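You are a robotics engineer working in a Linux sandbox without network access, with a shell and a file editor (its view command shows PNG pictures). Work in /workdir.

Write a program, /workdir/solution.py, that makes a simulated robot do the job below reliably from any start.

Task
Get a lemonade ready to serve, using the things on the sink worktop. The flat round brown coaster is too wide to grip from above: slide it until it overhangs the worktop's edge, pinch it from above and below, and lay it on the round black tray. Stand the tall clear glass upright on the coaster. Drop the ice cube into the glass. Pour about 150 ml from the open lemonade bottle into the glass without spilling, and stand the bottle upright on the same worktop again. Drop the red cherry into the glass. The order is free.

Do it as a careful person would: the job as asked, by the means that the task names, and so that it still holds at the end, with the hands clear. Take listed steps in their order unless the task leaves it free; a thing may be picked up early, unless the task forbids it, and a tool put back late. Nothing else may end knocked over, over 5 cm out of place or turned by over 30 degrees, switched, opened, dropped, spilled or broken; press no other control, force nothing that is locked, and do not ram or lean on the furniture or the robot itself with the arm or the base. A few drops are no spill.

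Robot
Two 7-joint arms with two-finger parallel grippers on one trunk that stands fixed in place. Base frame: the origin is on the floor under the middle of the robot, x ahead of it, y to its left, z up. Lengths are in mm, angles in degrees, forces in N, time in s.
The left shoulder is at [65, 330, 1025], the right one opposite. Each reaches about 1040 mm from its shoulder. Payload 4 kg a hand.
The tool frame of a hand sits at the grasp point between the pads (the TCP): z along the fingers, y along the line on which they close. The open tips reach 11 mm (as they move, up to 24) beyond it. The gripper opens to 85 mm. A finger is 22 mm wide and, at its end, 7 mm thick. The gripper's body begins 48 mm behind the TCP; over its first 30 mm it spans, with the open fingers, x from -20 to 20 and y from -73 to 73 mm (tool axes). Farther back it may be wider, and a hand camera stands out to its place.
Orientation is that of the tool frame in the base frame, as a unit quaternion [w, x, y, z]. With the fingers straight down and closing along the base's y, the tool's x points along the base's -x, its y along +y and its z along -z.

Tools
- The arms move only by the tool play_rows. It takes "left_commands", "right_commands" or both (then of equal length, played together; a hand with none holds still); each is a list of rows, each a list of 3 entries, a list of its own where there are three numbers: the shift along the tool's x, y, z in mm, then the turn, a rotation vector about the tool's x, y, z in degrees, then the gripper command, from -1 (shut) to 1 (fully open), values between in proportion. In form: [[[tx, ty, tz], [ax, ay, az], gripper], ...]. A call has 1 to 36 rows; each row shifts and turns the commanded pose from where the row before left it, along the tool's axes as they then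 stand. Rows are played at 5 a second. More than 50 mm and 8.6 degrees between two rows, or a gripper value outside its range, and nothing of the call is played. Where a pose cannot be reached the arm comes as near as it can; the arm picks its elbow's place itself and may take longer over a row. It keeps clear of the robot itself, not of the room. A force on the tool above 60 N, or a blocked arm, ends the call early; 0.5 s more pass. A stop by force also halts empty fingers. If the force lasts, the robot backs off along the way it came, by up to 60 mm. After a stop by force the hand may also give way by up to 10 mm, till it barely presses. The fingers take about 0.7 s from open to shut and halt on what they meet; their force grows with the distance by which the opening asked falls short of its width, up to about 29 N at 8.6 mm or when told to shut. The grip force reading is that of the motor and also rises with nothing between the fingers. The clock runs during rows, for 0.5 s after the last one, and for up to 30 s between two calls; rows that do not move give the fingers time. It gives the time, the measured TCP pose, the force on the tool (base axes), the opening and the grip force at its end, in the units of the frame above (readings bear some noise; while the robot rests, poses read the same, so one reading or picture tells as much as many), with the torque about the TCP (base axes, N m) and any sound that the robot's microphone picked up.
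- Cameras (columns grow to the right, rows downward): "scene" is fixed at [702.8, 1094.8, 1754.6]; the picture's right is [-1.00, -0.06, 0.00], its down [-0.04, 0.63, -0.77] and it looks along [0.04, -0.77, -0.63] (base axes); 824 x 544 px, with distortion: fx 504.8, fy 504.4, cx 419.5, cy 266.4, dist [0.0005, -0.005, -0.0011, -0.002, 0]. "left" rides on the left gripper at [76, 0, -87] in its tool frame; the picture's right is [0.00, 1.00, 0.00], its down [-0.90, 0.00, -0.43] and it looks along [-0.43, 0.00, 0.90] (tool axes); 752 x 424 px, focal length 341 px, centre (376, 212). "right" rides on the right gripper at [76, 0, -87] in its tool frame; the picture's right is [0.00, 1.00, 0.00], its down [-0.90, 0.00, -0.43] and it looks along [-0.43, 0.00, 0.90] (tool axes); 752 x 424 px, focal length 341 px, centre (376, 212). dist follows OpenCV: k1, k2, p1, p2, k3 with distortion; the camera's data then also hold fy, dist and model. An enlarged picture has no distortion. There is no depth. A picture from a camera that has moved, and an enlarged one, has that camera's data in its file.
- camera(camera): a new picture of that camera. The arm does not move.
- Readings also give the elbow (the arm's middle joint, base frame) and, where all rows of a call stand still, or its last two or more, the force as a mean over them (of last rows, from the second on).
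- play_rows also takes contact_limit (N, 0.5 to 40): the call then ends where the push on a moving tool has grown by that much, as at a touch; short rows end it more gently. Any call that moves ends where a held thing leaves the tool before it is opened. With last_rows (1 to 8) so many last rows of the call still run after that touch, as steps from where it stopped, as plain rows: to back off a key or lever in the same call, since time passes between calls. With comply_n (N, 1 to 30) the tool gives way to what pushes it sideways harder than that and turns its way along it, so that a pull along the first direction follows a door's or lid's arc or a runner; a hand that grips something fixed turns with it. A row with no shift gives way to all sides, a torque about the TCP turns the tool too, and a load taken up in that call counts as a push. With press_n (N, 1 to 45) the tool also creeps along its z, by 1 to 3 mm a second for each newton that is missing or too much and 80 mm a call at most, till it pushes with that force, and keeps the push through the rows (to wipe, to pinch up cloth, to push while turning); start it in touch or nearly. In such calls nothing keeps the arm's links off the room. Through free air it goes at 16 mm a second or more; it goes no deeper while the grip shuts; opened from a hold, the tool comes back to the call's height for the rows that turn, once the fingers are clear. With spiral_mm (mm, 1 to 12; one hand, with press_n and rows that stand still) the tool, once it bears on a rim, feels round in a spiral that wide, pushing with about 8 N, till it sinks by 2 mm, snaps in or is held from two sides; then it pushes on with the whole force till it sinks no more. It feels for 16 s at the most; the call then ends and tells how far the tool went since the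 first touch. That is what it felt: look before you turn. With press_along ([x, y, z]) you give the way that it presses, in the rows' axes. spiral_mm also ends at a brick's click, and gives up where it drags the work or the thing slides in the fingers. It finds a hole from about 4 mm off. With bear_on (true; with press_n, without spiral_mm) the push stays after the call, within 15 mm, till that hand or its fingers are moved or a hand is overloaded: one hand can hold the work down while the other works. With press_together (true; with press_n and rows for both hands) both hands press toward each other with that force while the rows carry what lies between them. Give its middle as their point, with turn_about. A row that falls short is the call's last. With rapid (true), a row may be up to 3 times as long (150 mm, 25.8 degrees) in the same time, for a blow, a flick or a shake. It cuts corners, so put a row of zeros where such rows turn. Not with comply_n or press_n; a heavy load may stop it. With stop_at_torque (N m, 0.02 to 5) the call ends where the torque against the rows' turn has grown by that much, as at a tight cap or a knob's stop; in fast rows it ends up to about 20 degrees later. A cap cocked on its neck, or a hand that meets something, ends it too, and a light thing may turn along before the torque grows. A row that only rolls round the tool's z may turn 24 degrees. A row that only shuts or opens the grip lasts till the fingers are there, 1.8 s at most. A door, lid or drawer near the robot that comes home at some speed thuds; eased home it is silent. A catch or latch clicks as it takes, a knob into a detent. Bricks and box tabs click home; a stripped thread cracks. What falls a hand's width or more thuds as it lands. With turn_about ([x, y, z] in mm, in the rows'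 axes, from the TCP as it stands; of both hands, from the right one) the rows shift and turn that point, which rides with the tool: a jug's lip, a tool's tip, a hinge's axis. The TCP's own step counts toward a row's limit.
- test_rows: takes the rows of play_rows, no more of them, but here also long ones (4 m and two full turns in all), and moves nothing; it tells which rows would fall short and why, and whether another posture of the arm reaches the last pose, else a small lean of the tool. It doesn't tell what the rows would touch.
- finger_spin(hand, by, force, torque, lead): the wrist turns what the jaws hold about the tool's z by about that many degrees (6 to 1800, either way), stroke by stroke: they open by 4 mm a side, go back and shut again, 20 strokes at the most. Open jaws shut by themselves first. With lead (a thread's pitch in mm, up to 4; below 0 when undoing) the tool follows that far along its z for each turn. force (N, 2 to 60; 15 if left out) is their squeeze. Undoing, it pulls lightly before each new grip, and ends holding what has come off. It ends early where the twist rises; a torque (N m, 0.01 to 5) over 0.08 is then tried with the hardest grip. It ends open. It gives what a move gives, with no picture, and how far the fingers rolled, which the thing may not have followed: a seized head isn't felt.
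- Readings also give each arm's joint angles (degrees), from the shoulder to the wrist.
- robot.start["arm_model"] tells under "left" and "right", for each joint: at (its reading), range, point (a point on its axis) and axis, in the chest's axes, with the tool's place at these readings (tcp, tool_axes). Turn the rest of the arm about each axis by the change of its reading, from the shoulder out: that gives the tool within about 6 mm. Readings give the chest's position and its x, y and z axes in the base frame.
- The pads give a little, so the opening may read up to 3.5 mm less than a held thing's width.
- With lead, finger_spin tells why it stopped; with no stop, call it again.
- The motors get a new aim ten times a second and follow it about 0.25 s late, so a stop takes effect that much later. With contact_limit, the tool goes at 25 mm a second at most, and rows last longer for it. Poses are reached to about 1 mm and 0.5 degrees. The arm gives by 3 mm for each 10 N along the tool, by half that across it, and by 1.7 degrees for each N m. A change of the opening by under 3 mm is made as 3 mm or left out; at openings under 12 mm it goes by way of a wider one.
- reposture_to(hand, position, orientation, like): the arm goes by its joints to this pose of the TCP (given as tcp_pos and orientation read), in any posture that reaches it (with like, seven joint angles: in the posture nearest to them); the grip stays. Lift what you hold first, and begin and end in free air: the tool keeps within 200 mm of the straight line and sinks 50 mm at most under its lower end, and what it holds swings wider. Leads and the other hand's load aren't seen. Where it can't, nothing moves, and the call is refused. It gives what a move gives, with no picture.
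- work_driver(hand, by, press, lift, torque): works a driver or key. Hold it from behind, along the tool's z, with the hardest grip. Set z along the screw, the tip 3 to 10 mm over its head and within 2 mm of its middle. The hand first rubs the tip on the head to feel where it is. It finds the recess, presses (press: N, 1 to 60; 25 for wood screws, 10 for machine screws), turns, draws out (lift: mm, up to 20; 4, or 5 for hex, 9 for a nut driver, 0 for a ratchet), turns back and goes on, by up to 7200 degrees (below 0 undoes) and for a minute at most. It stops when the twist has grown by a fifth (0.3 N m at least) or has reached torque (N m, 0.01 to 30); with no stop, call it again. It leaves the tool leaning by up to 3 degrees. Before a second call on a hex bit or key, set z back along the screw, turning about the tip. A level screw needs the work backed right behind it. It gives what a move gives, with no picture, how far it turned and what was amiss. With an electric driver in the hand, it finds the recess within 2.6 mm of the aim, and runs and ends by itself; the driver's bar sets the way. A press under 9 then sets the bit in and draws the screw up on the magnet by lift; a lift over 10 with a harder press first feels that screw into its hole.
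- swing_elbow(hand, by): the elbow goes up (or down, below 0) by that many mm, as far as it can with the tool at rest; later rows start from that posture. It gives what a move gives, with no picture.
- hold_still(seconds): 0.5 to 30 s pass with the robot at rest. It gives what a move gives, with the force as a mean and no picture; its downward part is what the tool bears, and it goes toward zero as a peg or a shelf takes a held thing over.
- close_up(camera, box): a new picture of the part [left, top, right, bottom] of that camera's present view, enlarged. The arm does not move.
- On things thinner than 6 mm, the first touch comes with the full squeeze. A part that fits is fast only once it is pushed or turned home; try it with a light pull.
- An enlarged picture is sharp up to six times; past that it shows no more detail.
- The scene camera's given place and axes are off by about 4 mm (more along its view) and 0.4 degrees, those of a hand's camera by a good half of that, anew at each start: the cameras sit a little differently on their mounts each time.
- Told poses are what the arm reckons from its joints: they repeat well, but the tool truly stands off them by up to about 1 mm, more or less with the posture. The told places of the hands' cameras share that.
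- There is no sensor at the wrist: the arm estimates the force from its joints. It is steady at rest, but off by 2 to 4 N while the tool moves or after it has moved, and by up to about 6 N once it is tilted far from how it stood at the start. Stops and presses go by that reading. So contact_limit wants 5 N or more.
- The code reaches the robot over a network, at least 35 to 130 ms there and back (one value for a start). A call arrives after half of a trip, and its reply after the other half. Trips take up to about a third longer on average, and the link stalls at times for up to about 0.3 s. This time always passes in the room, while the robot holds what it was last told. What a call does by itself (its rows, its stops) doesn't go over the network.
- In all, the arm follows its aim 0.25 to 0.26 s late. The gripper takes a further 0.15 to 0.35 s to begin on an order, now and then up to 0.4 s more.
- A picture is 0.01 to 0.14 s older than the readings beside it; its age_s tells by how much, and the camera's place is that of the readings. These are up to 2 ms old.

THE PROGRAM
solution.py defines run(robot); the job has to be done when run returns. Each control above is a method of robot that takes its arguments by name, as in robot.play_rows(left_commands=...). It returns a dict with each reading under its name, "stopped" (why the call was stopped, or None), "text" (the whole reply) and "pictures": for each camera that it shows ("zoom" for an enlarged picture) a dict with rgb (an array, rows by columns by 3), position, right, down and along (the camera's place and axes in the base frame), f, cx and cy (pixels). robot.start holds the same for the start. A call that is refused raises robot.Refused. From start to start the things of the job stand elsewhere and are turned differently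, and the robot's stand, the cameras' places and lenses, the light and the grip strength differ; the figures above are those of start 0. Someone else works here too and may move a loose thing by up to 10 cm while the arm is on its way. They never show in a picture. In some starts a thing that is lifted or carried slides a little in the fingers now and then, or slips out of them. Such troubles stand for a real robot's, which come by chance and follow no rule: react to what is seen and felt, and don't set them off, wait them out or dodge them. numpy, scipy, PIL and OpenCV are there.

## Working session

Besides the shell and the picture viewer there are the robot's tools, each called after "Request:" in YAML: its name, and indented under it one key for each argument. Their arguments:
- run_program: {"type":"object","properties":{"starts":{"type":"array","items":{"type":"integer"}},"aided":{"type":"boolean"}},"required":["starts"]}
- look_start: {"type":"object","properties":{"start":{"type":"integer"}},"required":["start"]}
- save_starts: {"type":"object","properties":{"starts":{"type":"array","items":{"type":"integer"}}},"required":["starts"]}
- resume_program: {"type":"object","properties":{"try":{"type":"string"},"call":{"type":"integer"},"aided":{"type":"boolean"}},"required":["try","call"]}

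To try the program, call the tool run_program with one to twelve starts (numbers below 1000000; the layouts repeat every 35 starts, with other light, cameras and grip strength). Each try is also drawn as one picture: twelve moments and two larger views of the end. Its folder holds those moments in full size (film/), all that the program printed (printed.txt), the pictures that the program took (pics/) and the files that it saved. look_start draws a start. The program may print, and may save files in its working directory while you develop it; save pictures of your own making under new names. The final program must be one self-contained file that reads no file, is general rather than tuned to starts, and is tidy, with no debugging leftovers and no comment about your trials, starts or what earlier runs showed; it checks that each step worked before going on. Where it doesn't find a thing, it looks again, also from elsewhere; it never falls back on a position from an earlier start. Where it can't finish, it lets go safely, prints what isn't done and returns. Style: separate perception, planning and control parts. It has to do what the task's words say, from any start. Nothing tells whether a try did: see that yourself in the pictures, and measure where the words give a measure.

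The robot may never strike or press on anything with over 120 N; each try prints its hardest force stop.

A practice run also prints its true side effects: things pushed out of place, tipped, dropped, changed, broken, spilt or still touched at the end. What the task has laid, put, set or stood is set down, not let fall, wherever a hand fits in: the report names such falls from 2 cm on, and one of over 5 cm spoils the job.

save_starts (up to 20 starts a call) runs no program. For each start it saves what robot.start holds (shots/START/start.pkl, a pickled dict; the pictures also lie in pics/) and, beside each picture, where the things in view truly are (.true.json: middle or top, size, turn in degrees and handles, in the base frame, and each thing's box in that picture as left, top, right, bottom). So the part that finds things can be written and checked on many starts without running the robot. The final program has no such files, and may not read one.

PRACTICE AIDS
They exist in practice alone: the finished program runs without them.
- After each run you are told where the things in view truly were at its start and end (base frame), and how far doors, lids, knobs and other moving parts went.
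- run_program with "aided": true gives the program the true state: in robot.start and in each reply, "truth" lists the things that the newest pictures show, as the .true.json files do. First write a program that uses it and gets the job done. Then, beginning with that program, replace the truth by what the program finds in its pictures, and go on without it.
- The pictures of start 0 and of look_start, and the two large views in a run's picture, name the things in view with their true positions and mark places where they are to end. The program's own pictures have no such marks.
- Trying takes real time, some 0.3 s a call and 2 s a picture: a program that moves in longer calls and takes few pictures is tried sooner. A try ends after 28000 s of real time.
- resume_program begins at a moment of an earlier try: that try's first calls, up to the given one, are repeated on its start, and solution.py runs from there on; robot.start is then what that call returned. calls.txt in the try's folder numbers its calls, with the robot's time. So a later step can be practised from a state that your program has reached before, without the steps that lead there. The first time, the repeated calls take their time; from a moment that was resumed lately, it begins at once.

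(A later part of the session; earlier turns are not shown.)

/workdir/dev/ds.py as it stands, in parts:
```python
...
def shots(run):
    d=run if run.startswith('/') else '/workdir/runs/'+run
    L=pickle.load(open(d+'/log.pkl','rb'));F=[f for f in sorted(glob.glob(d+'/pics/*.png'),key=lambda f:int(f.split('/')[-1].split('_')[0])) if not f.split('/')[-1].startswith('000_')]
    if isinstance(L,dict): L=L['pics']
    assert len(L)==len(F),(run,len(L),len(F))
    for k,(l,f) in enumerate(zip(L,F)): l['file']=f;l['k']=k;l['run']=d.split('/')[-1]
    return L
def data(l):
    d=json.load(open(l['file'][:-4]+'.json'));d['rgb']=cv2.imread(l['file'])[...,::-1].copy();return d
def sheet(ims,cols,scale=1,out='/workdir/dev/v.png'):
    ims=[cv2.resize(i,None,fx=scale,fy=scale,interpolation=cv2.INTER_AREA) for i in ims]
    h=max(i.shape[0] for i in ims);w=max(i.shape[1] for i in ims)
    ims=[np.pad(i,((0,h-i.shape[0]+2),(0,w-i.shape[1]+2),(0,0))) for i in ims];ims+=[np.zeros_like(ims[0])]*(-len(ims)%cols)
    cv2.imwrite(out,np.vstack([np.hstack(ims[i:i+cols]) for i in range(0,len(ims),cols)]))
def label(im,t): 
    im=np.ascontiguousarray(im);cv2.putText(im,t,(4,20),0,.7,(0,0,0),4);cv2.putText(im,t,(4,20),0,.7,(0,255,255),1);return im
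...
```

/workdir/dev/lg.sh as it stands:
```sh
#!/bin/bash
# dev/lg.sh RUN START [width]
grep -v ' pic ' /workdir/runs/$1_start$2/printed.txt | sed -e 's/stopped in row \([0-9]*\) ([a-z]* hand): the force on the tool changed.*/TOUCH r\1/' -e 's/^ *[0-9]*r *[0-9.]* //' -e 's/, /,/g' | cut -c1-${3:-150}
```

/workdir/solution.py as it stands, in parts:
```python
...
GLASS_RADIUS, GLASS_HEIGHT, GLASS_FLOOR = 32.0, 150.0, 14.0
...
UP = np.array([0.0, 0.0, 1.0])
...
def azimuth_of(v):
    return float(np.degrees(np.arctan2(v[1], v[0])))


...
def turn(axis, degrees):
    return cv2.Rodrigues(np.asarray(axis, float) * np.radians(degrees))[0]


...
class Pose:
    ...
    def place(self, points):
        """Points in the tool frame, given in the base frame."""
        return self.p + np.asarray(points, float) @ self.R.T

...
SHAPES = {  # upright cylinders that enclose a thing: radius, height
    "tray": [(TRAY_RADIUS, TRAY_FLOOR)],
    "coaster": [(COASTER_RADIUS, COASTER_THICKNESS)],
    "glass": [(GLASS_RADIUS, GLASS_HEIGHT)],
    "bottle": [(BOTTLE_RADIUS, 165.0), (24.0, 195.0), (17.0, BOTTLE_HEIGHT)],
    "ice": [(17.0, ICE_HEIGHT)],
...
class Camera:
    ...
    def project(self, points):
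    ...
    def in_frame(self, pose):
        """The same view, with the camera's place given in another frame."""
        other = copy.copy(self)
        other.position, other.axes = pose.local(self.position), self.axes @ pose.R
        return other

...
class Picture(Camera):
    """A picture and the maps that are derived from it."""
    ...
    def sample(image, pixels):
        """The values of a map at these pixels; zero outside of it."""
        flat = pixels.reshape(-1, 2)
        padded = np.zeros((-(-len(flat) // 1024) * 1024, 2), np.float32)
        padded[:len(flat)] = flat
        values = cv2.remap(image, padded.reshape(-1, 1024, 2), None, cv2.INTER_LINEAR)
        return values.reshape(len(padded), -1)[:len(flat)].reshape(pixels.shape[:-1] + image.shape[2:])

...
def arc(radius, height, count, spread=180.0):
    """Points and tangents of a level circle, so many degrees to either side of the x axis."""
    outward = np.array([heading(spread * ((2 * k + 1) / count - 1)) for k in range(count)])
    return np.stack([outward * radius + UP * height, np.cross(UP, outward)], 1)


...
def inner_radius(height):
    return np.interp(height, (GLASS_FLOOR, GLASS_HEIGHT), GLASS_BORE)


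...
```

View /workdir/dev/v.png

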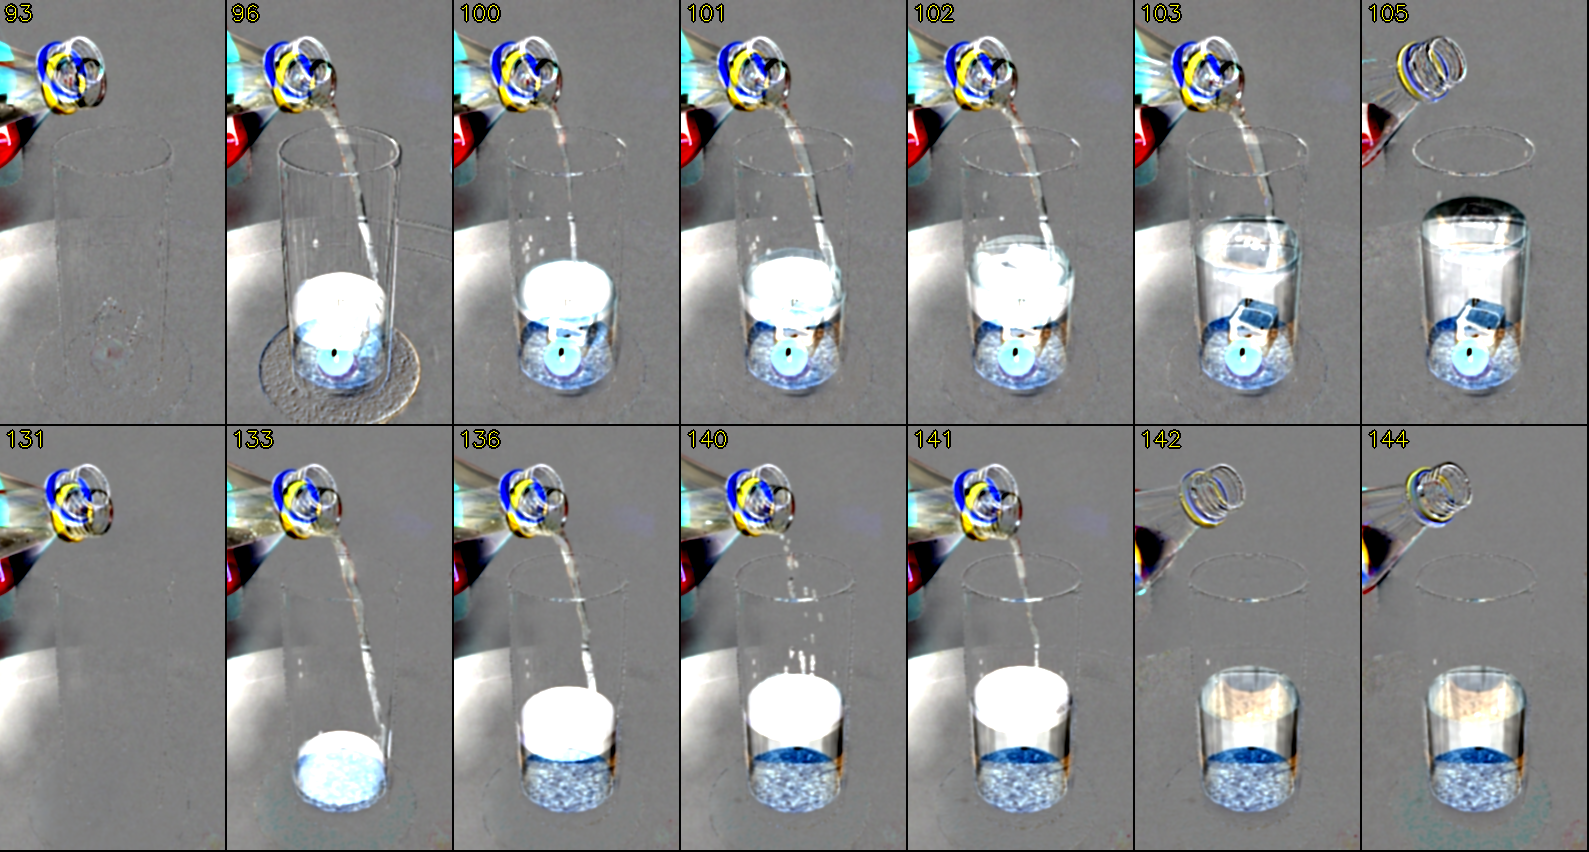

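```bash
cd /workdir && export OMP_NUM_THREADS=1 OPENBLAS_NUM_THREADS=1 && cat > dev/t_lev.py <<'E'
import sys;sys.path.insert(0,'dev')
from ds import *
from solution import *
def P(l):
    d=data(l);p,R,*_=l['hands'][l['camera']];d['position']=Pose(p,R).place(l['eyes'][l['camera']]);return Picture(d)
H=np.arange(GLASS_FLOOR-4,GLASS_HEIGHT-5,0.5)
def wall(pic,glass):
    v=pic.in_frame(Pose(glass,np.eye(3)));far=-arc(1.,0.,21,50)[:,0]@turn(UP,azimuth_of(v.position)).T
    return v.sample(v.logs,v.project(inner_radius(H)[:,None,None]*far+H[:,None,None]*UP))
if __name__=='__main__':
  rows=[]
  for run in sys.argv[1:]:
    L=[l for l in shots(run) if l['tag']=='level'];g=L[0]['glass'];e=wall(P(L[0]),g);ims=[]
    T=[float(x.split()[1]) for x in open('runs/%s/calls.txt'%run) if x.split()[-1] in('camera','close_up')]
    for l in L[1:]:
        d=wall(P(l),g)-e;d-=np.median(d[H>125],(0,1))
        step=np.median(np.abs(ndimage.gaussian_filter1d(d,2,0,order=1)).mean(2),1)*5
        ch=np.median(np.abs(d).mean(2),1)
        pk=np.flatnonzero((step==ndimage.maximum_filter1d(step,9))&(step>0.02))
        print(run,l['k'],T[l['k']],'%.1f'%l['angle'],' '.join('%.1f:%.3f'%(H[k],step[k]) for k in pk[::-1][:4]),'| top noise %.3f %.3f'%(step[H>112].max(),ch[H>112].max()))
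E
python3 dev/t_lev.py 010_start2 010_start10 010_start12
```

```text
cherry opening (17.5, 13, 23)
010_start2 52 279.4 62.0 142.0:0.023 138.0:0.022 129.0:0.024 126.0:0.020 | top noise 0.024 0.024
010_start2 53 281.5 64.0 127.5:0.020 87.0:0.021 20.0:0.031 16.5:0.027 | top noise 0.020 0.023
010_start2 54 283.3 66.0  | top noise 0.017 0.017
010_start2 55 285.3 68.0 142.5:0.022 127.0:0.027 124.5:0.024 93.0:0.022 | top noise 0.027 0.030
010_start2 56 287.1 70.0 143.0:0.035 129.5:0.025 93.0:0.030 80.0:0.021 | top noise 0.035 0.030
010_start2 57 289.1 72.0 143.0:0.034 140.5:0.023 127.5:0.025 93.0:0.025 | top noise 0.034 0.025
010_start2 58 290.9 74.0 143.0:0.026 129.5:0.020 92.5:0.022 75.0:0.022 | top noise 0.026 0.026
010_start2 59 294.5 76.0 123.5:0.022 93.5:0.033 18.5:0.026 15.5:0.023 | top noise 0.022 0.022
010_start2 60 296.4 78.0 143.0:0.031 140.5:0.024 93.5:0.049 74.5:0.020 | top noise 0.031 0.024
010_start2 61 298.5 80.0 143.0:0.027 126.5:0.025 93.0:0.049 79.5:0.021 | top noise 0.027 0.027
010_start2 62 300.2 82.0 142.0:0.032 135.0:0.025 129.5:0.021 126.0:0.024 | top noise 0.032 0.036
010_start2 63 302.3 84.0 138.0:0.020 93.0:0.067 86.0:0.026 83.5:0.030 | top noise 0.020 0.023
010_start2 64 304.3 86.0 141.0:0.032 134.5:0.021 129.5:0.021 127.0:0.031 | top noise 0.032 0.040
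010_start2 65 305.9 86.7 129.5:0.028 125.0:0.036 93.5:0.070 88.0:0.034 | top noise 0.036 0.041
010_start2 66 306.5 87.0 125.0:0.031 122.5:0.022 93.0:0.071 85.5:0.022 | top noise 0.031 0.028
010_start2 67 307.1 86.8 127.0:0.028 122.5:0.030 94.0:0.060 85.5:0.023 | top noise 0.030 0.034
010_start2 68 311.1 86.3 141.5:0.033 122.5:0.035 93.5:0.064 89.0:0.032 | top noise 0.035 0.035
010_start2 69 312.7 86.7 142.0:0.021 125.5:0.032 94.0:0.049 89.5:0.029 | top noise 0.032 0.044
010_start2 70 314.5 87.9 142.0:0.040 136.5:0.023 130.0:0.031 125.0:0.038 | top noise 0.040 0.037
010_start2 71 315.0 88.2 143.0:0.023 139.5:0.032 123.0:0.039 93.5:0.063 | top noise 0.039 0.030
010_start2 72 315.6 88.2 142.5:0.035 138.5:0.027 125.5:0.061 122.5:0.041 | top noise 0.061 0.054
010_start2 73 321.0 60.0 124.0:0.051 89.5:0.031 86.0:0.061 73.5:0.529 | top noise 0.051 0.045
010_start10 84 398.5 62.0 25.0:0.022 | top noise 0.009 0.008
010_start10 85 400.5 64.0 25.5:0.025 | top noise 0.010 0.009
010_start10 86 402.5 66.0  | top noise 0.011 0.011
010_start10 87 404.3 68.0  | top noise 0.009 0.009
010_start10 88 406.4 70.0 25.5:0.024 | top noise 0.010 0.010
010_start10 89 408.4 72.0 124.0:0.020 31.5:0.024 25.5:0.030 22.5:0.031 | top noise 0.020 0.015
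010_start10 90 410.4 74.0  | top noise 0.014 0.009
010_start10 91 412.4 76.0  | top noise 0.009 0.009
010_start10 92 414.4 78.0  | top noise 0.012 0.012
010_start10 93 416.2 80.0  | top noise 0.013 0.012
010_start10 94 421.1 82.0 123.5:0.021 40.0:0.064 35.0:0.237 24.0:0.227 | top noise 0.021 0.017
010_start10 95 423.1 84.0 123.0:0.023 37.5:0.334 34.5:0.266 23.5:0.178 | top noise 0.023 0.016
010_start10 96 425.0 85.7 124.5:0.022 53.0:0.702 33.0:0.125 23.5:0.185 | top noise 0.022 0.029
010_start10 97 425.6 85.8 123.5:0.027 57.5:0.672 50.5:0.029 44.5:0.023 | top noise 0.027 0.028
010_start10 98 426.2 85.4 123.5:0.025 60.0:0.668 52.5:0.022 38.5:0.024 | top noise 0.025 0.025
010_start10 99 428.1 84.7 124.0:0.028 64.0:0.726 58.0:0.025 53.5:0.021 | top noise 0.028 0.022
010_start10 100 430.0 85.9 122.5:0.022 61.5:0.487 51.0:0.024 38.5:0.022 | top noise 0.022 0.017
010_start10 101 431.9 87.9 123.0:0.021 72.0:0.071 65.0:0.437 58.5:0.024 | top noise 0.021 0.018
010_start10 102 433.5 88.7 123.5:0.038 81.0:0.155 74.0:0.175 67.5:0.101 | top noise 0.038 0.030
010_start10 103 435.7 90.7 122.5:0.034 90.0:0.261 85.5:0.055 80.5:0.089 | top noise 0.034 0.026
010_start10 104 436.4 90.7 122.5:0.027 100.5:0.206 95.0:0.264 90.5:0.235 | top noise 0.027 0.025
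010_start10 105 443.7 60.0 123.0:0.050 107.0:0.269 95.0:0.293 90.5:0.273 | top noise 0.050 0.022
010_start12 122 559.0 62.0  | top noise 0.007 0.006
010_start12 123 561.0 64.0  | top noise 0.009 0.007
010_start12 124 563.9 66.0  | top noise 0.010 0.007
010_start12 125 565.9 68.0  | top noise 0.005 0.007
010_start12 126 568.0 70.0  | top noise 0.009 0.006
010_start12 127 569.8 72.0  | top noise 0.009 0.007
010_start12 128 571.7 74.0  | top noise 0.007 0.008
010_start12 129 574.6 76.0  | top noise 0.007 0.005
010_start12 130 577.5 78.0  | top noise 0.009 0.009
010_start12 131 579.4 80.0  | top noise 0.005 0.007
010_start12 132 582.3 82.0 19.5:0.617 14.0:0.346 | top noise 0.010 0.008
010_start12 133 584.1 84.0 26.5:0.745 14.0:0.350 | top noise 0.009 0.013
010_start12 134 586.1 85.4 88.5:0.022 41.5:0.708 36.5:0.034 29.0:0.021 | top noise 0.017 0.015
010_start12 135 587.9 86.1 123.0:0.021 52.5:0.738 37.0:0.041 33.5:0.049 | top noise 0.021 0.019
010_start12 136 589.6 86.8 123.0:0.021 61.0:0.652 46.5:0.046 40.0:0.028 | top noise 0.021 0.016
010_start12 137 590.3 87.0 123.5:0.026 63.5:0.733 49.0:0.039 45.0:0.029 | top noise 0.026 0.019
010_start12 138 591.0 86.9 123.5:0.022 66.0:0.712 50.0:0.037 47.0:0.023 | top noise 0.022 0.019
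010_start12 139 592.7 86.4 124.0:0.033 69.0:0.734 56.0:0.025 50.0:0.020 | top noise 0.033 0.033
010_start12 140 594.5 87.0 123.5:0.025 70.0:0.557 59.0:0.022 55.5:0.020 | top noise 0.025 0.024
010_start12 141 596.8 87.7 122.0:0.041 75.5:0.777 64.0:0.032 58.5:0.026 | top noise 0.041 0.029
010_start12 142 602.5 60.0 122.5:0.028 76.5:0.110 73.5:0.112 69.5:0.072 | top noise 0.028 0.021
010_start12 143 610.7 60.0 122.5:0.025 76.5:0.117 73.5:0.109 69.5:0.075 | top noise 0.025 0.015
010_start12 144 618.5 60.0 123.0:0.021 76.5:0.119 73.5:0.115 64.0:0.031 | top noise 0.021 0.010
```

```bash
cd /workdir && export OMP_NUM_THREADS=1 OPENBLAS_NUM_THREADS=1 && cat > dev/t_lev2.py <<'E'
import sys;sys.path.insert(0,'dev')
from t_lev import *
ims=[]
for run in sys.argv[1:]:
    L=[l for l in shots(run) if l['tag']=='level'];g=L[0]['glass'];refs=[wall(P(L[0]),g)];cols=[];out=[]
    for l in L[1:]:
        w=wall(P(l),g);D=w-np.array(refs);D-=np.median(D[:,H>105],(1,2),keepdims=True)
        ch=np.median(np.abs(D).mean(3).min(0),1)
        gain=np.cumsum(np.clip(ch/0.04-1,-1,1));k=gain.argmax()
        if gain[k]<8: refs.append(w)
        out.append('%.1f(%.0f,%.3f)'%(H[k],gain[k],ch[k+6:].max()))
        cols.append(np.tile(np.clip(ch[::-1]*1200,0,255)[:,None],(1,12)))
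    print(run,*out);ims.append(np.dstack([np.hstack(cols)]*3).astype(np.uint8))
sheet(ims,3,2)
E
python3 dev/t_lev2.py 010_start2 010_start10 010_start12
```

```text
cherry opening (17.5, 13, 23)
010_start2 10.0(-1,0.028) 10.0(-1,0.019) 10.0(-1,0.023) 10.0(-1,0.019) 10.0(-1,0.015) 10.0(-1,0.016) 10.0(-1,0.010) 10.0(-1,0.019) 10.0(-1,0.013) 10.0(-1,0.011) 10.0(-1,0.013) 27.0(35,0.012) 41.0(63,0.018) 55.0(91,0.028) 58.5(97,0.024) 61.0(103,0.018) 66.0(112,0.022) 67.0(114,0.021) 70.0(120,0.028) 73.0(126,0.037) 88.0(145,0.025) 83.5(138,0.012)
010_start10 10.0(-1,0.017) 10.0(-1,0.007) 10.0(-1,0.007) 10.0(-1,0.004) 10.0(-1,0.004) 10.0(-1,0.023) 10.0(-1,0.006) 10.0(-1,0.005) 10.0(-1,0.004) 10.0(-1,0.004) 39.5(59,0.005) 39.0(59,0.005) 53.5(88,0.007) 58.5(98,0.007) 61.0(103,0.007) 64.5(110,0.009) 64.0(107,0.005) 71.5(118,0.010) 81.0(143,0.014) 95.0(167,0.011) 100.5(181,0.017) 107.5(196,0.012)
010_start12 10.0(-1,0.011) 10.0(-1,0.006) 10.0(-1,0.010) 10.0(-1,0.004) 10.0(-1,0.004) 10.0(-1,0.010) 10.0(-1,0.003) 10.0(-1,0.003) 10.0(-1,0.004) 10.0(-1,0.003) 20.0(21,0.003) 27.5(35,0.006) 42.0(65,0.003) 53.0(87,0.006) 61.5(104,0.007) 64.5(109,0.012) 66.0(113,0.006) 69.5(119,0.015) 70.5(122,0.013) 76.5(133,0.021) 76.5(134,0.010) 76.5(134,0.006) 76.5(133,0.005)
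```

View /workdir/dev/v.png

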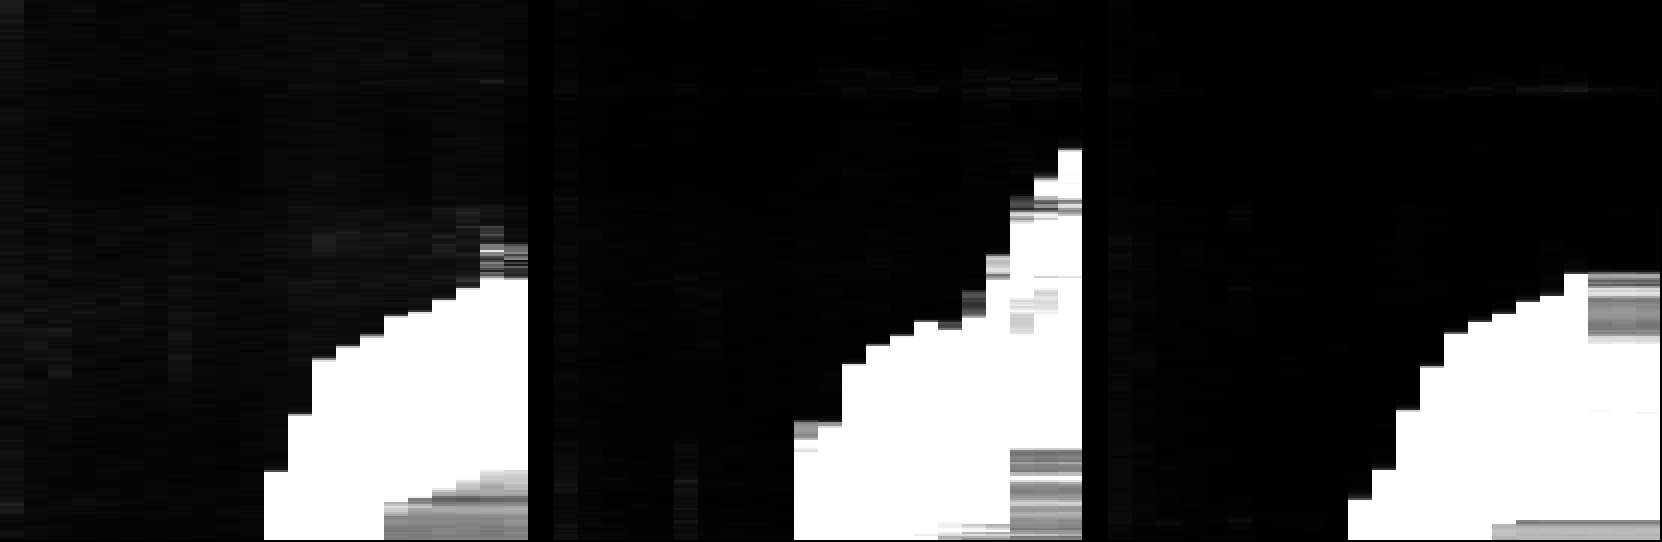

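```bash
cd /workdir && export OMP_NUM_THREADS=1 OPENBLAS_NUM_THREADS=1 && cat > dev/t_lev2.py <<'E'
import sys;sys.path.insert(0,'dev')
from t_lev import *
def wall(pic,glass,sp):
    v=pic.in_frame(Pose(glass,np.eye(3)));far=-arc(1.,0.,31,sp)[:,0]@turn(UP,azimuth_of(v.position)).T
    return v.sample(v.logs,v.project(inner_radius(H)[:,None,None]*far+H[:,None,None]*UP))
for run in sys.argv[1:]:
  L=[l for l in shots(run) if l['tag']=='level'];g=L[0]['glass'];PP=[P(l) for l in L]
  for sp,q,th in ((50,25,.03),(65,25,.03),(65,15,.025),(75,25,.03),(65,25,.02)):
    refs=[wall(PP[0],g,sp)];out=[]
    for p in PP[1:]:
        w=wall(p,g,sp);D=w-np.array(refs);D-=np.median(D[:,H>105],(1,2),keepdims=True)
        ch=np.percentile(np.abs(D).mean(3).min(0),q,1)
        gain=np.cumsum(np.clip(ch/th-1,-1,1));k=gain.argmax()
        if gain[k]<8: refs.append(w)
        else: out.append('%.1f'%H[k])
    print(run,sp,q,th,*out)
E
python3 dev/t_lev2.py 010_start2 010_start10 010_start12; python3 - <<'E'
import sys;sys.path.insert(0,'/workdir/dev')
from ds import *
L=shots('010_start10')
print([(l['k'],l['truth']['ice']['centre'][2]-920) for l in L if l['tag']=='level'][10:])
E
```

```text
cherry opening (17.5, 13, 23)
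010_start2 50 25 0.03 26.5 41.0 54.5 58.0 60.5 65.5 66.5 69.5 72.5 75.0 75.0
010_start2 65 25 0.03 26.5 40.5 54.5 57.5 60.5 65.0 66.5 69.0 72.5 75.0 74.5
010_start2 65 15 0.025 26.0 40.5 54.5 57.5 60.5 65.0 66.0 69.0 72.0 74.0 74.0
010_start2 75 25 0.03 26.5 40.5 54.5 57.5 60.0 65.0 66.0 69.0 72.0 74.5 74.5
010_start2 65 25 0.02 26.5 41.0 55.0 58.0 60.5 65.5 66.5 69.5 72.5 75.0 74.5
010_start10 50 25 0.03 30.5 36.5 53.0 58.0 60.0 64.0 63.5 71.0 81.0 92.0 99.0 107.0
010_start10 65 25 0.03 26.5 36.0 53.0 58.0 60.0 64.0 63.0 71.0 80.5 92.0 99.0 107.0
010_start10 65 15 0.025 25.0 35.5 53.0 57.5 60.0 63.5 63.0 70.0 80.5 92.0 91.5 106.5
010_start10 75 25 0.03 25.5 36.0 53.0 57.5 60.0 63.5 63.0 71.0 80.5 92.0 99.0 106.5
010_start10 65 25 0.02 26.5 36.0 53.5 58.0 60.0 64.0 63.5 71.0 80.5 93.0 99.0 107.0
010_start12 50 25 0.03 20.0 27.0 42.0 53.0 61.5 64.0 66.0 69.5 70.5 76.0 76.5 76.5 76.5
010_start12 65 25 0.03 20.0 27.0 42.0 53.0 61.5 64.0 66.0 69.0 70.5 76.0 76.0 76.0 76.0
010_start12 65 15 0.025 20.0 27.0 42.0 53.0 61.5 64.0 66.0 69.0 70.5 76.0 72.5 72.5 72.5
010_start12 75 25 0.03 20.0 27.5 42.0 53.0 61.5 64.0 66.0 69.0 70.5 76.0 76.0 73.5 73.5
010_start12 65 25 0.02 20.5 27.5 42.5 53.0 61.5 64.0 66.0 69.5 70.5 76.0 76.5 76.0 76.0
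[(93, 26.0), (94, 26.0), (95, 26.0), (96, 34.0), (97, 39.0), (98, 43.0), (99, 49.0), (100, 47.0), (101, 57.0), (102, 67.0), (103, 82.0), (104, 86.0), (105, 94.0)]
```

```bash
cd /workdir && export OMP_NUM_THREADS=1 OPENBLAS_NUM_THREADS=1 && python3 - <<'E'
import sys;sys.path.insert(0,'dev')
from ds import *
ims=[]
def lg(f): return np.log(cv2.GaussianBlur(cv2.imread(f).astype(np.float32),(0,0),2.5)+25)
for run,k0,k in (('010_start10',62,64),('010_start10',62,66),('010_start10',72,74)):
    L=shots(run);a=lg(L[k0]['file']);d=lg(L[k]['file'])-a;d-=np.median(d,(0,1));w=d.shape[1]
    ims+=[label(cv2.imread(L[k]['file'])[:,int(.25*w):int(.75*w)],str(k))]
    ims.append(label(np.clip(128+d*400,0,255).astype(np.uint8)[:,int(.25*w):int(.75*w)],str(k)))
sheet(ims[::2]+ims[1::2],3,1)
E
```

```text
(no output)
```

View /workdir/dev/v.png

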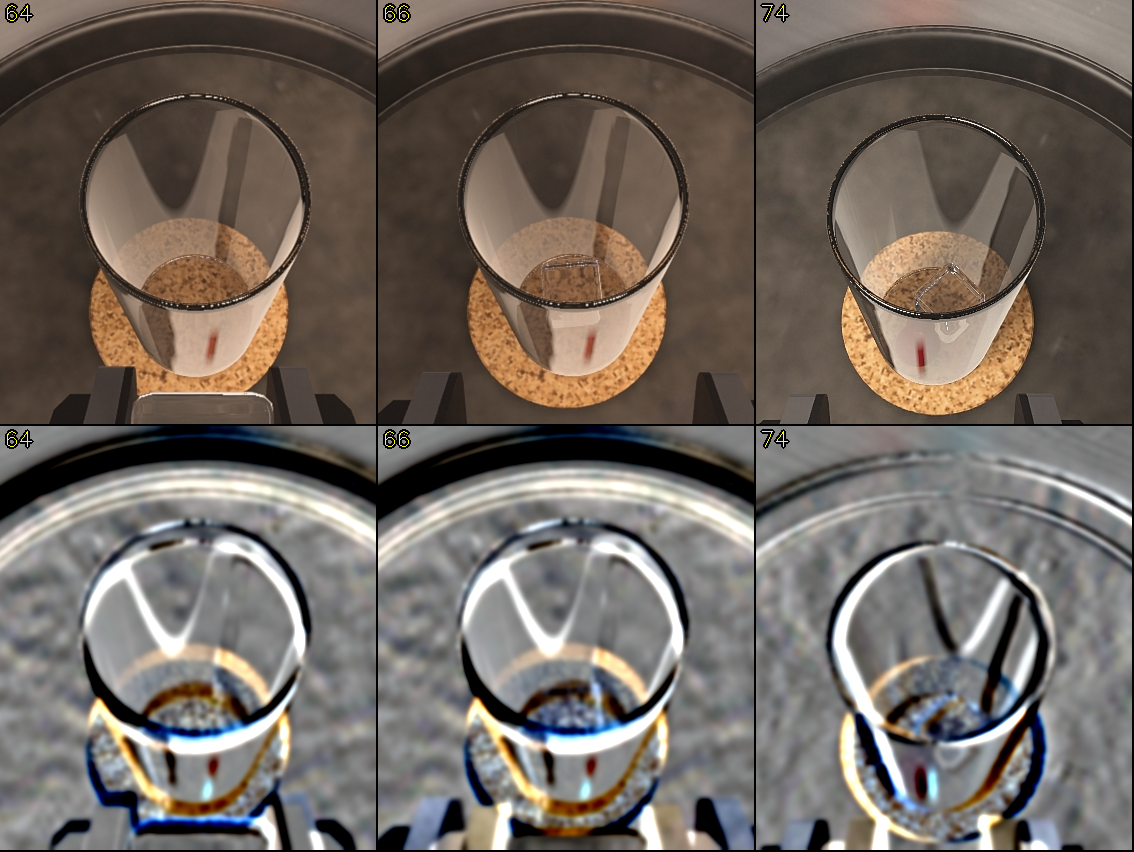

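```bash
cd /workdir && for s in 10 15 27; do echo == $s; dev/lg.sh 010 $s 120 | grep -m1 -B7 -A3 -E 'truth: (ice \[731|coaster)' | sed -e 's/ q \[.*\]//' ; done; echo; dev/lg.sh 010 10 120 | grep -B6 -A2 'truth: ice \[731' | sed -e 's/ q \[.*\]//'; python3 - <<'E'
import sys;sys.path.insert(0,'/workdir/dev')
from ds import *
from solution import *
for run in ('010_start15','010_start12','010_start2','010_start10'):
  L=shots(run);last=None
  for l in L[::2]:
    for s,(foot,up) in l['holds'].items():
        p,R,w,h,q=l['hands'][s];t=l['truth'][h];tr=np.array(t['centre'])
        mid=Pose(p,R).place(foot+(UP*(SHAPES[h][-1][1]/2))@up)
        o=(h,np.round((tr-mid)/2)*2,)
        if str(o)!=last and l['tag']!='level': print(run,l['k'],l['tag'],h,np.round(tr-mid),t['tilt'],w)
        last=str(o)
E
```

```text
== 10
 111.8 r play  9 [572,-497,1066] F [1,-1,2] w 55.1 0.0  
      look 25 approach:coaster 0.72 0.01 err [-1,1,0]
 113.8 r play  4 [628,-509,995] F [0,0,2] w 55.1 0.1  
      look 27 approach:coaster 0.72 0.05 err [-1,1,0]
 117.0 r play 10 [697,-524,945] F [1,-1,2] w 55.1 0.0  
 119.1 r play  9 [697,-524,934] F [0,0,3] w 55.1 0.2 TOUCH r8
 119.9 r play  1 [697,-524,935] F [1,0,2] w 55.1 0.1  
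      truth: coaster [632.0,-512.0,913.0] -> [495.0,-483.0,913.0] tilt 0
 123.2 r play 14 [541,-491,935] F [1,-2,2] w 55.4 0.0  
 125.6 r play  9 [500,-482,1045] F [1,0,1] w 55.1 0.1  
      look 29 draw_coaster_to_edge:coaster 0.73 0.00 err [0,1,0]
== 15
      survey tray  [1,6,0]; bottle 0.68 0.25 [0,1,0]; coaster 0.56 0.46 [4,5,0]; cherry 0.76 0.19 [1,4,0]; cap 0.73 0.18
  87.8 r play  2 [424,-543,1270] F [2,2,0] w 55.2 0.1
  91.6 r repo  0 [492,-320,1270] F [0,2,2] w 55.2 0.2
  93.4 r play  6 [652,-315,1064] F [0,0,0] w 55.2 0.0
      look 19 approach:coaster 0.74 0.03 err [2,3,0]
  95.6 r play  4 [710,-316,995] F [0,1,1] w 55.2 0.0
      look 21 approach:coaster 0.72 0.06 err [0,2,0]
      truth: coaster [711.0,-321.0,913.0] -> [693.0,-378.0,913.0] tilt 0
  99.0 r play 10 [780,-316,944] F [1,1,2] w 55.2 0.0
 101.3 r play  9 [780,-317,932] F [0,3,3] w 55.2 0.1 TOUCH r9
 102.3 r play  2 [779,-319,934] F [0,2,1] w 55.2 0.0
== 27
      survey tray  [-1,1,0]; bottle 0.66 0.21 [-1,1,0]; coaster 0.71 0.42 [-2,0,0]; cherry 0.80 0.25 [0,0,0]; cap 0.53 0
  88.2 r play  2 [425,-395,1270] F [-1,0,-1] w 55.1 0.0  
  92.9 r repo  0 [494,-277,1270] F [-2,-1,0] w 55.1 0.2  
  94.7 r play  6 [653,-258,1066] F [-3,0,1] w 55.1 0.0  
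      look 19 approach:coaster 0.75 0.01 err [0,-2,0]
  97.1 r play  4 [715,-259,995] F [-1,0,0] w 55.1 0.0  
      look 21 approach:coaster 0.75 0.07 err [0,-1,0]
      truth: coaster [717.0,-257.0,913.0] -> [780.0,-318.0,913.0] tilt 0
 100.5 r play 10 [786,-258,946] F [-1,0,0] w 55.1 0.0  
 102.5 r play  9 [786,-258,938] F [-2,0,1] w 55.1 0.4 TOUCH r7
While trying to lay the coaster on the tray: the fingertips did not come down on the worktop.

 252.1 r play 36 [289,-658,1287] F [1,0,2] w 85.0 0.1  
 253.5 r play  1 [289,-657,1268] F [0,0,1] w 85.0 0.1  
 257.3 l play 12 [573,302,1017] F [1,1,0] w 62.3 0.1  
      look 51 approach:ice 0.70 0.49 err [0,0,0]
 260.8 l play  3 [616,302,959] F [0,1,0] w 62.3 0.0  
      look 53 approach:ice 0.71 0.47 err [0,1,0]
      truth: ice [731.0,302.0,922.0] -> [686.0,343.0,922.0] tilt 0
 264.2 l play  4 [698,303,972] F [2,1,-2] w 62.3 0.1  
 268.6 l play 18 [727,303,938] F [2,1,0] w 62.3 0.2  
cherry opening (17.5, 13, 23)
010_start15 56 lay_coaster:tray coaster [-2. -1.  1.] 40 6.0
010_start15 66 stand:coaster glass [  1.  -0. -36.] 0 62.1
010_start15 68 relocate:coaster glass [  1.  -1. -37.] 0 62.1
010_start15 74 stand:coaster glass [  0.  -1. -36.] 1 62.1
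010_start15 80 stand:coaster glass [ -2.  -3. -37.] 3 62.1
010_start15 82 relocate:coaster glass [ -2.  -3. -36.] 3 62.1
010_start12 38 lay_coaster:tray coaster [ 0. -1.  2.] 40 6.1
010_start12 46 stand:coaster glass [ 1.  2. -1.] 0 61.6
010_start12 48 relocate:coaster glass [ 1.  2. -1.] 0 61.6
010_start12 50 stand:coaster glass [ 1.  2. -1.] 0 61.6
010_start12 54 stand:coaster glass [ 0.  3. -1.] 0 61.6
010_start12 118 pour:glass bottle [1. 2. 0.] 0 58.1
010_start12 120 neck bottle [1. 1. 1.] 45 58.1
010_start2 28 lay_coaster:tray coaster [ 3.  3. -2.] 40 6.0
010_start2 36 stand:coaster glass [ 4.  2. -5.] 1 61.2
010_start2 40 stand:coaster glass [ 4.  3. -5.] 1 61.2
010_start2 48 pour:glass bottle [ 1.  1. -1.] 0 58.4
010_start2 50 neck bottle [-1. -1.  2.] 45 58.4
010_start2 82 drop:glass cherry [-0.  1.  1.] 10 19.6
010_start10 34 lay_coaster:tray coaster [-0. -3.  0.] 40 6.1
010_start10 44 stand:coaster glass [-4.  1.  0.] 0 61.9
010_start10 48 stand:coaster glass [-5.  1.  1.] 1 61.9
010_start10 62 drop:glass ice [-1. -1.  1.] 0 25.9
010_start10 64 drop:glass ice [-1. -1. -0.] 0 25.9
010_start10 72 drop:glass cherry [-3. -1. -1.] 0 19.1
010_start10 80 pour:glass bottle [ 0. -1.  0.] 0 57.6
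010_start10 82 neck bottle [-2.  2. -0.] 45 58.0
```

```bash
cd /workdir && for s in 10 2 12; do echo == $s; dev/lg.sh 010 $s 150 | grep -m1 -B7 -A11 -E 'lay_coaster:tray' | sed -e 's/ q \[.*\]//' ; done; python3 dev/ds.py 010_start10 2 0.8 31 33 35 43
```

```text
== 10
      look 29 draw_coaster_to_edge:coaster 0.73 0.00 err [0,1,0]
 130.1 r play 12 [408,-531,1032] F [-2,-4,5] w 50.4 0.1  
      look 31 approach:coaster 0.52 0.02 err [3,2,0]
 136.2 r play  9 [436,-516,911] F [-2,-5,5] w 50.4 0.0  
 138.4 r play  7 [450,-507,912] F [-1,-4,6] w 50.4 0.2  
 142.7 r play  1 [450,-507,915] F [-1,-5,12] w 6.1 18.6  
 151.0 r play 34 [702,-15,1168] F [-1,-4,2] w 6.1 19.0  
      look 33 lay_coaster:tray 0.76 0.20 err [-2,3,0]
 158.1 r play 16 [703,-17,985] F [0,-3,2] w 6.1 18.4  
      truth: coaster [734.0,9.0,949.0] -> [731.0,6.0,944.0] tilt 35
 159.5 r play  1 [702,-17,984] F [0,-3,2] w 25.9 0.0  
      truth: coaster [731.0,6.0,944.0] -> [713.0,-9.0,924.0] tilt 8
      truth: tray [720.0,0.0,922.0] -> [707.0,-11.0,922.0] tilt 0
 164.1 r play 14 [675,-41,945] F [1,-3,5] w 25.9 0.1  
      truth: coaster [713.0,-9.0,924.0] -> [714.0,-8.0,917.0] tilt 0
 166.0 r play  5 [644,-67,1054] F [1,-3,3] w 25.9 0.0  
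      look 35 lay_coaster:coaster 0.39 0.05 err [4,11,0]
While trying to lay the coaster on the tray: the coaster is not in sight.
 173.5 r play 17 [287,-657,1269] F [0,0,1] w 85.3 0.0  
== 2
      look 23 draw_coaster_to_edge:coaster 0.67 0.00 err [-1,0,0]
 142.0 r play 19 [509,-413,1033] F [-3,3,-2] w 50.4 0.0  
      look 25 approach:coaster 0.69 0.04 err [-1,0,0]
 148.1 r play  9 [531,-394,913] F [-3,2,-2] w 50.4 0.0  
 150.3 r play  7 [544,-385,913] F [-5,2,-3] w 50.4 0.1  
 153.2 r play  1 [544,-385,913] F [-5,2,-2] w 6.0 30.3  
 160.7 r play 26 [794,26,1053] F [-1,1,-3] w 6.0 30.3  
      look 27 lay_coaster:tray 0.32 0.17 err [-5,-1,0]
 165.3 r play  6 [795,25,988] F [-1,-1,-1] w 6.0 30.5  
      truth: coaster [832.0,58.0,949.0] -> [829.0,56.0,945.0] tilt 35
 166.7 r play  1 [794,26,988] F [-2,0,-1] w 26.0 0.1  
      truth: coaster [829.0,56.0,945.0] -> [825.0,53.0,917.0] tilt 0
 170.4 r play 14 [768,3,946] F [-3,0,-2] w 26.0 0.1  
 173.8 r play  5 [739,-22,1056] F [-3,0,-3] w 26.0 0.1  
      look 29 lay_coaster:coaster 0.64 0.01 err [-2,-1,0]
 179.1 r play 11 [712,-351,1036] F [-5,3,1] w 85.2 0.1  
      look 31 approach:glass 0.74 0.23 err [-4,0,0]
 183.1 r play  3 [778,-354,1024] F [-5,2,-1] w 85.2 0.1  
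      look 33 approach:glass 0.80 0.21 err [-4,0,0]
== 12
      look 33 draw_coaster_to_edge:coaster 0.76 0.01 err [0,0,0]
 129.5 r play 13 [400,-543,1032] F [0,3,0] w 50.5 0.0  
      look 35 approach:coaster 0.55 0.04 err [0,1,0]
 132.7 r play  9 [427,-527,912] F [-2,2,2] w 50.2 0.1  
 135.4 r play  7 [440,-520,912] F [-1,1,1] w 50.5 0.1  
 137.0 r play  1 [440,-520,913] F [0,1,2] w 6.1 35.9  
 145.4 r play 32 [692,-59,1169] F [0,2,-1] w 6.1 35.6  
      look 37 lay_coaster:tray 0.74 0.22 err [-2,-1,0]
 154.3 r play 16 [692,-61,984] F [0,2,2] w 6.1 35.1  
      truth: coaster [731.0,-45.0,951.0] -> [727.0,-46.0,945.0] tilt 36
 157.0 r play  1 [692,-60,984] F [1,0,1] w 25.8 0.0  
      truth: coaster [727.0,-46.0,945.0] -> [721.0,-48.0,917.0] tilt 0
 160.8 r play 15 [658,-75,946] F [1,1,0] w 25.8 0.0  
 162.8 r play  5 [620,-91,1056] F [0,2,-1] w 25.8 0.0  
      look 39 lay_coaster:coaster 0.53 0.05 err [-2,-1,0]
 170.0 r play 11 [662,-464,1037] F [-1,1,0] w 85.1 0.1  
      look 41 approach:glass 0.78 0.34 err [1,-2,0]
 173.3 r play  3 [728,-482,1025] F [-2,0,1] w 85.1 0.0  
      look 43 approach:glass 0.84 0.30 err [-1,-2,0]
```

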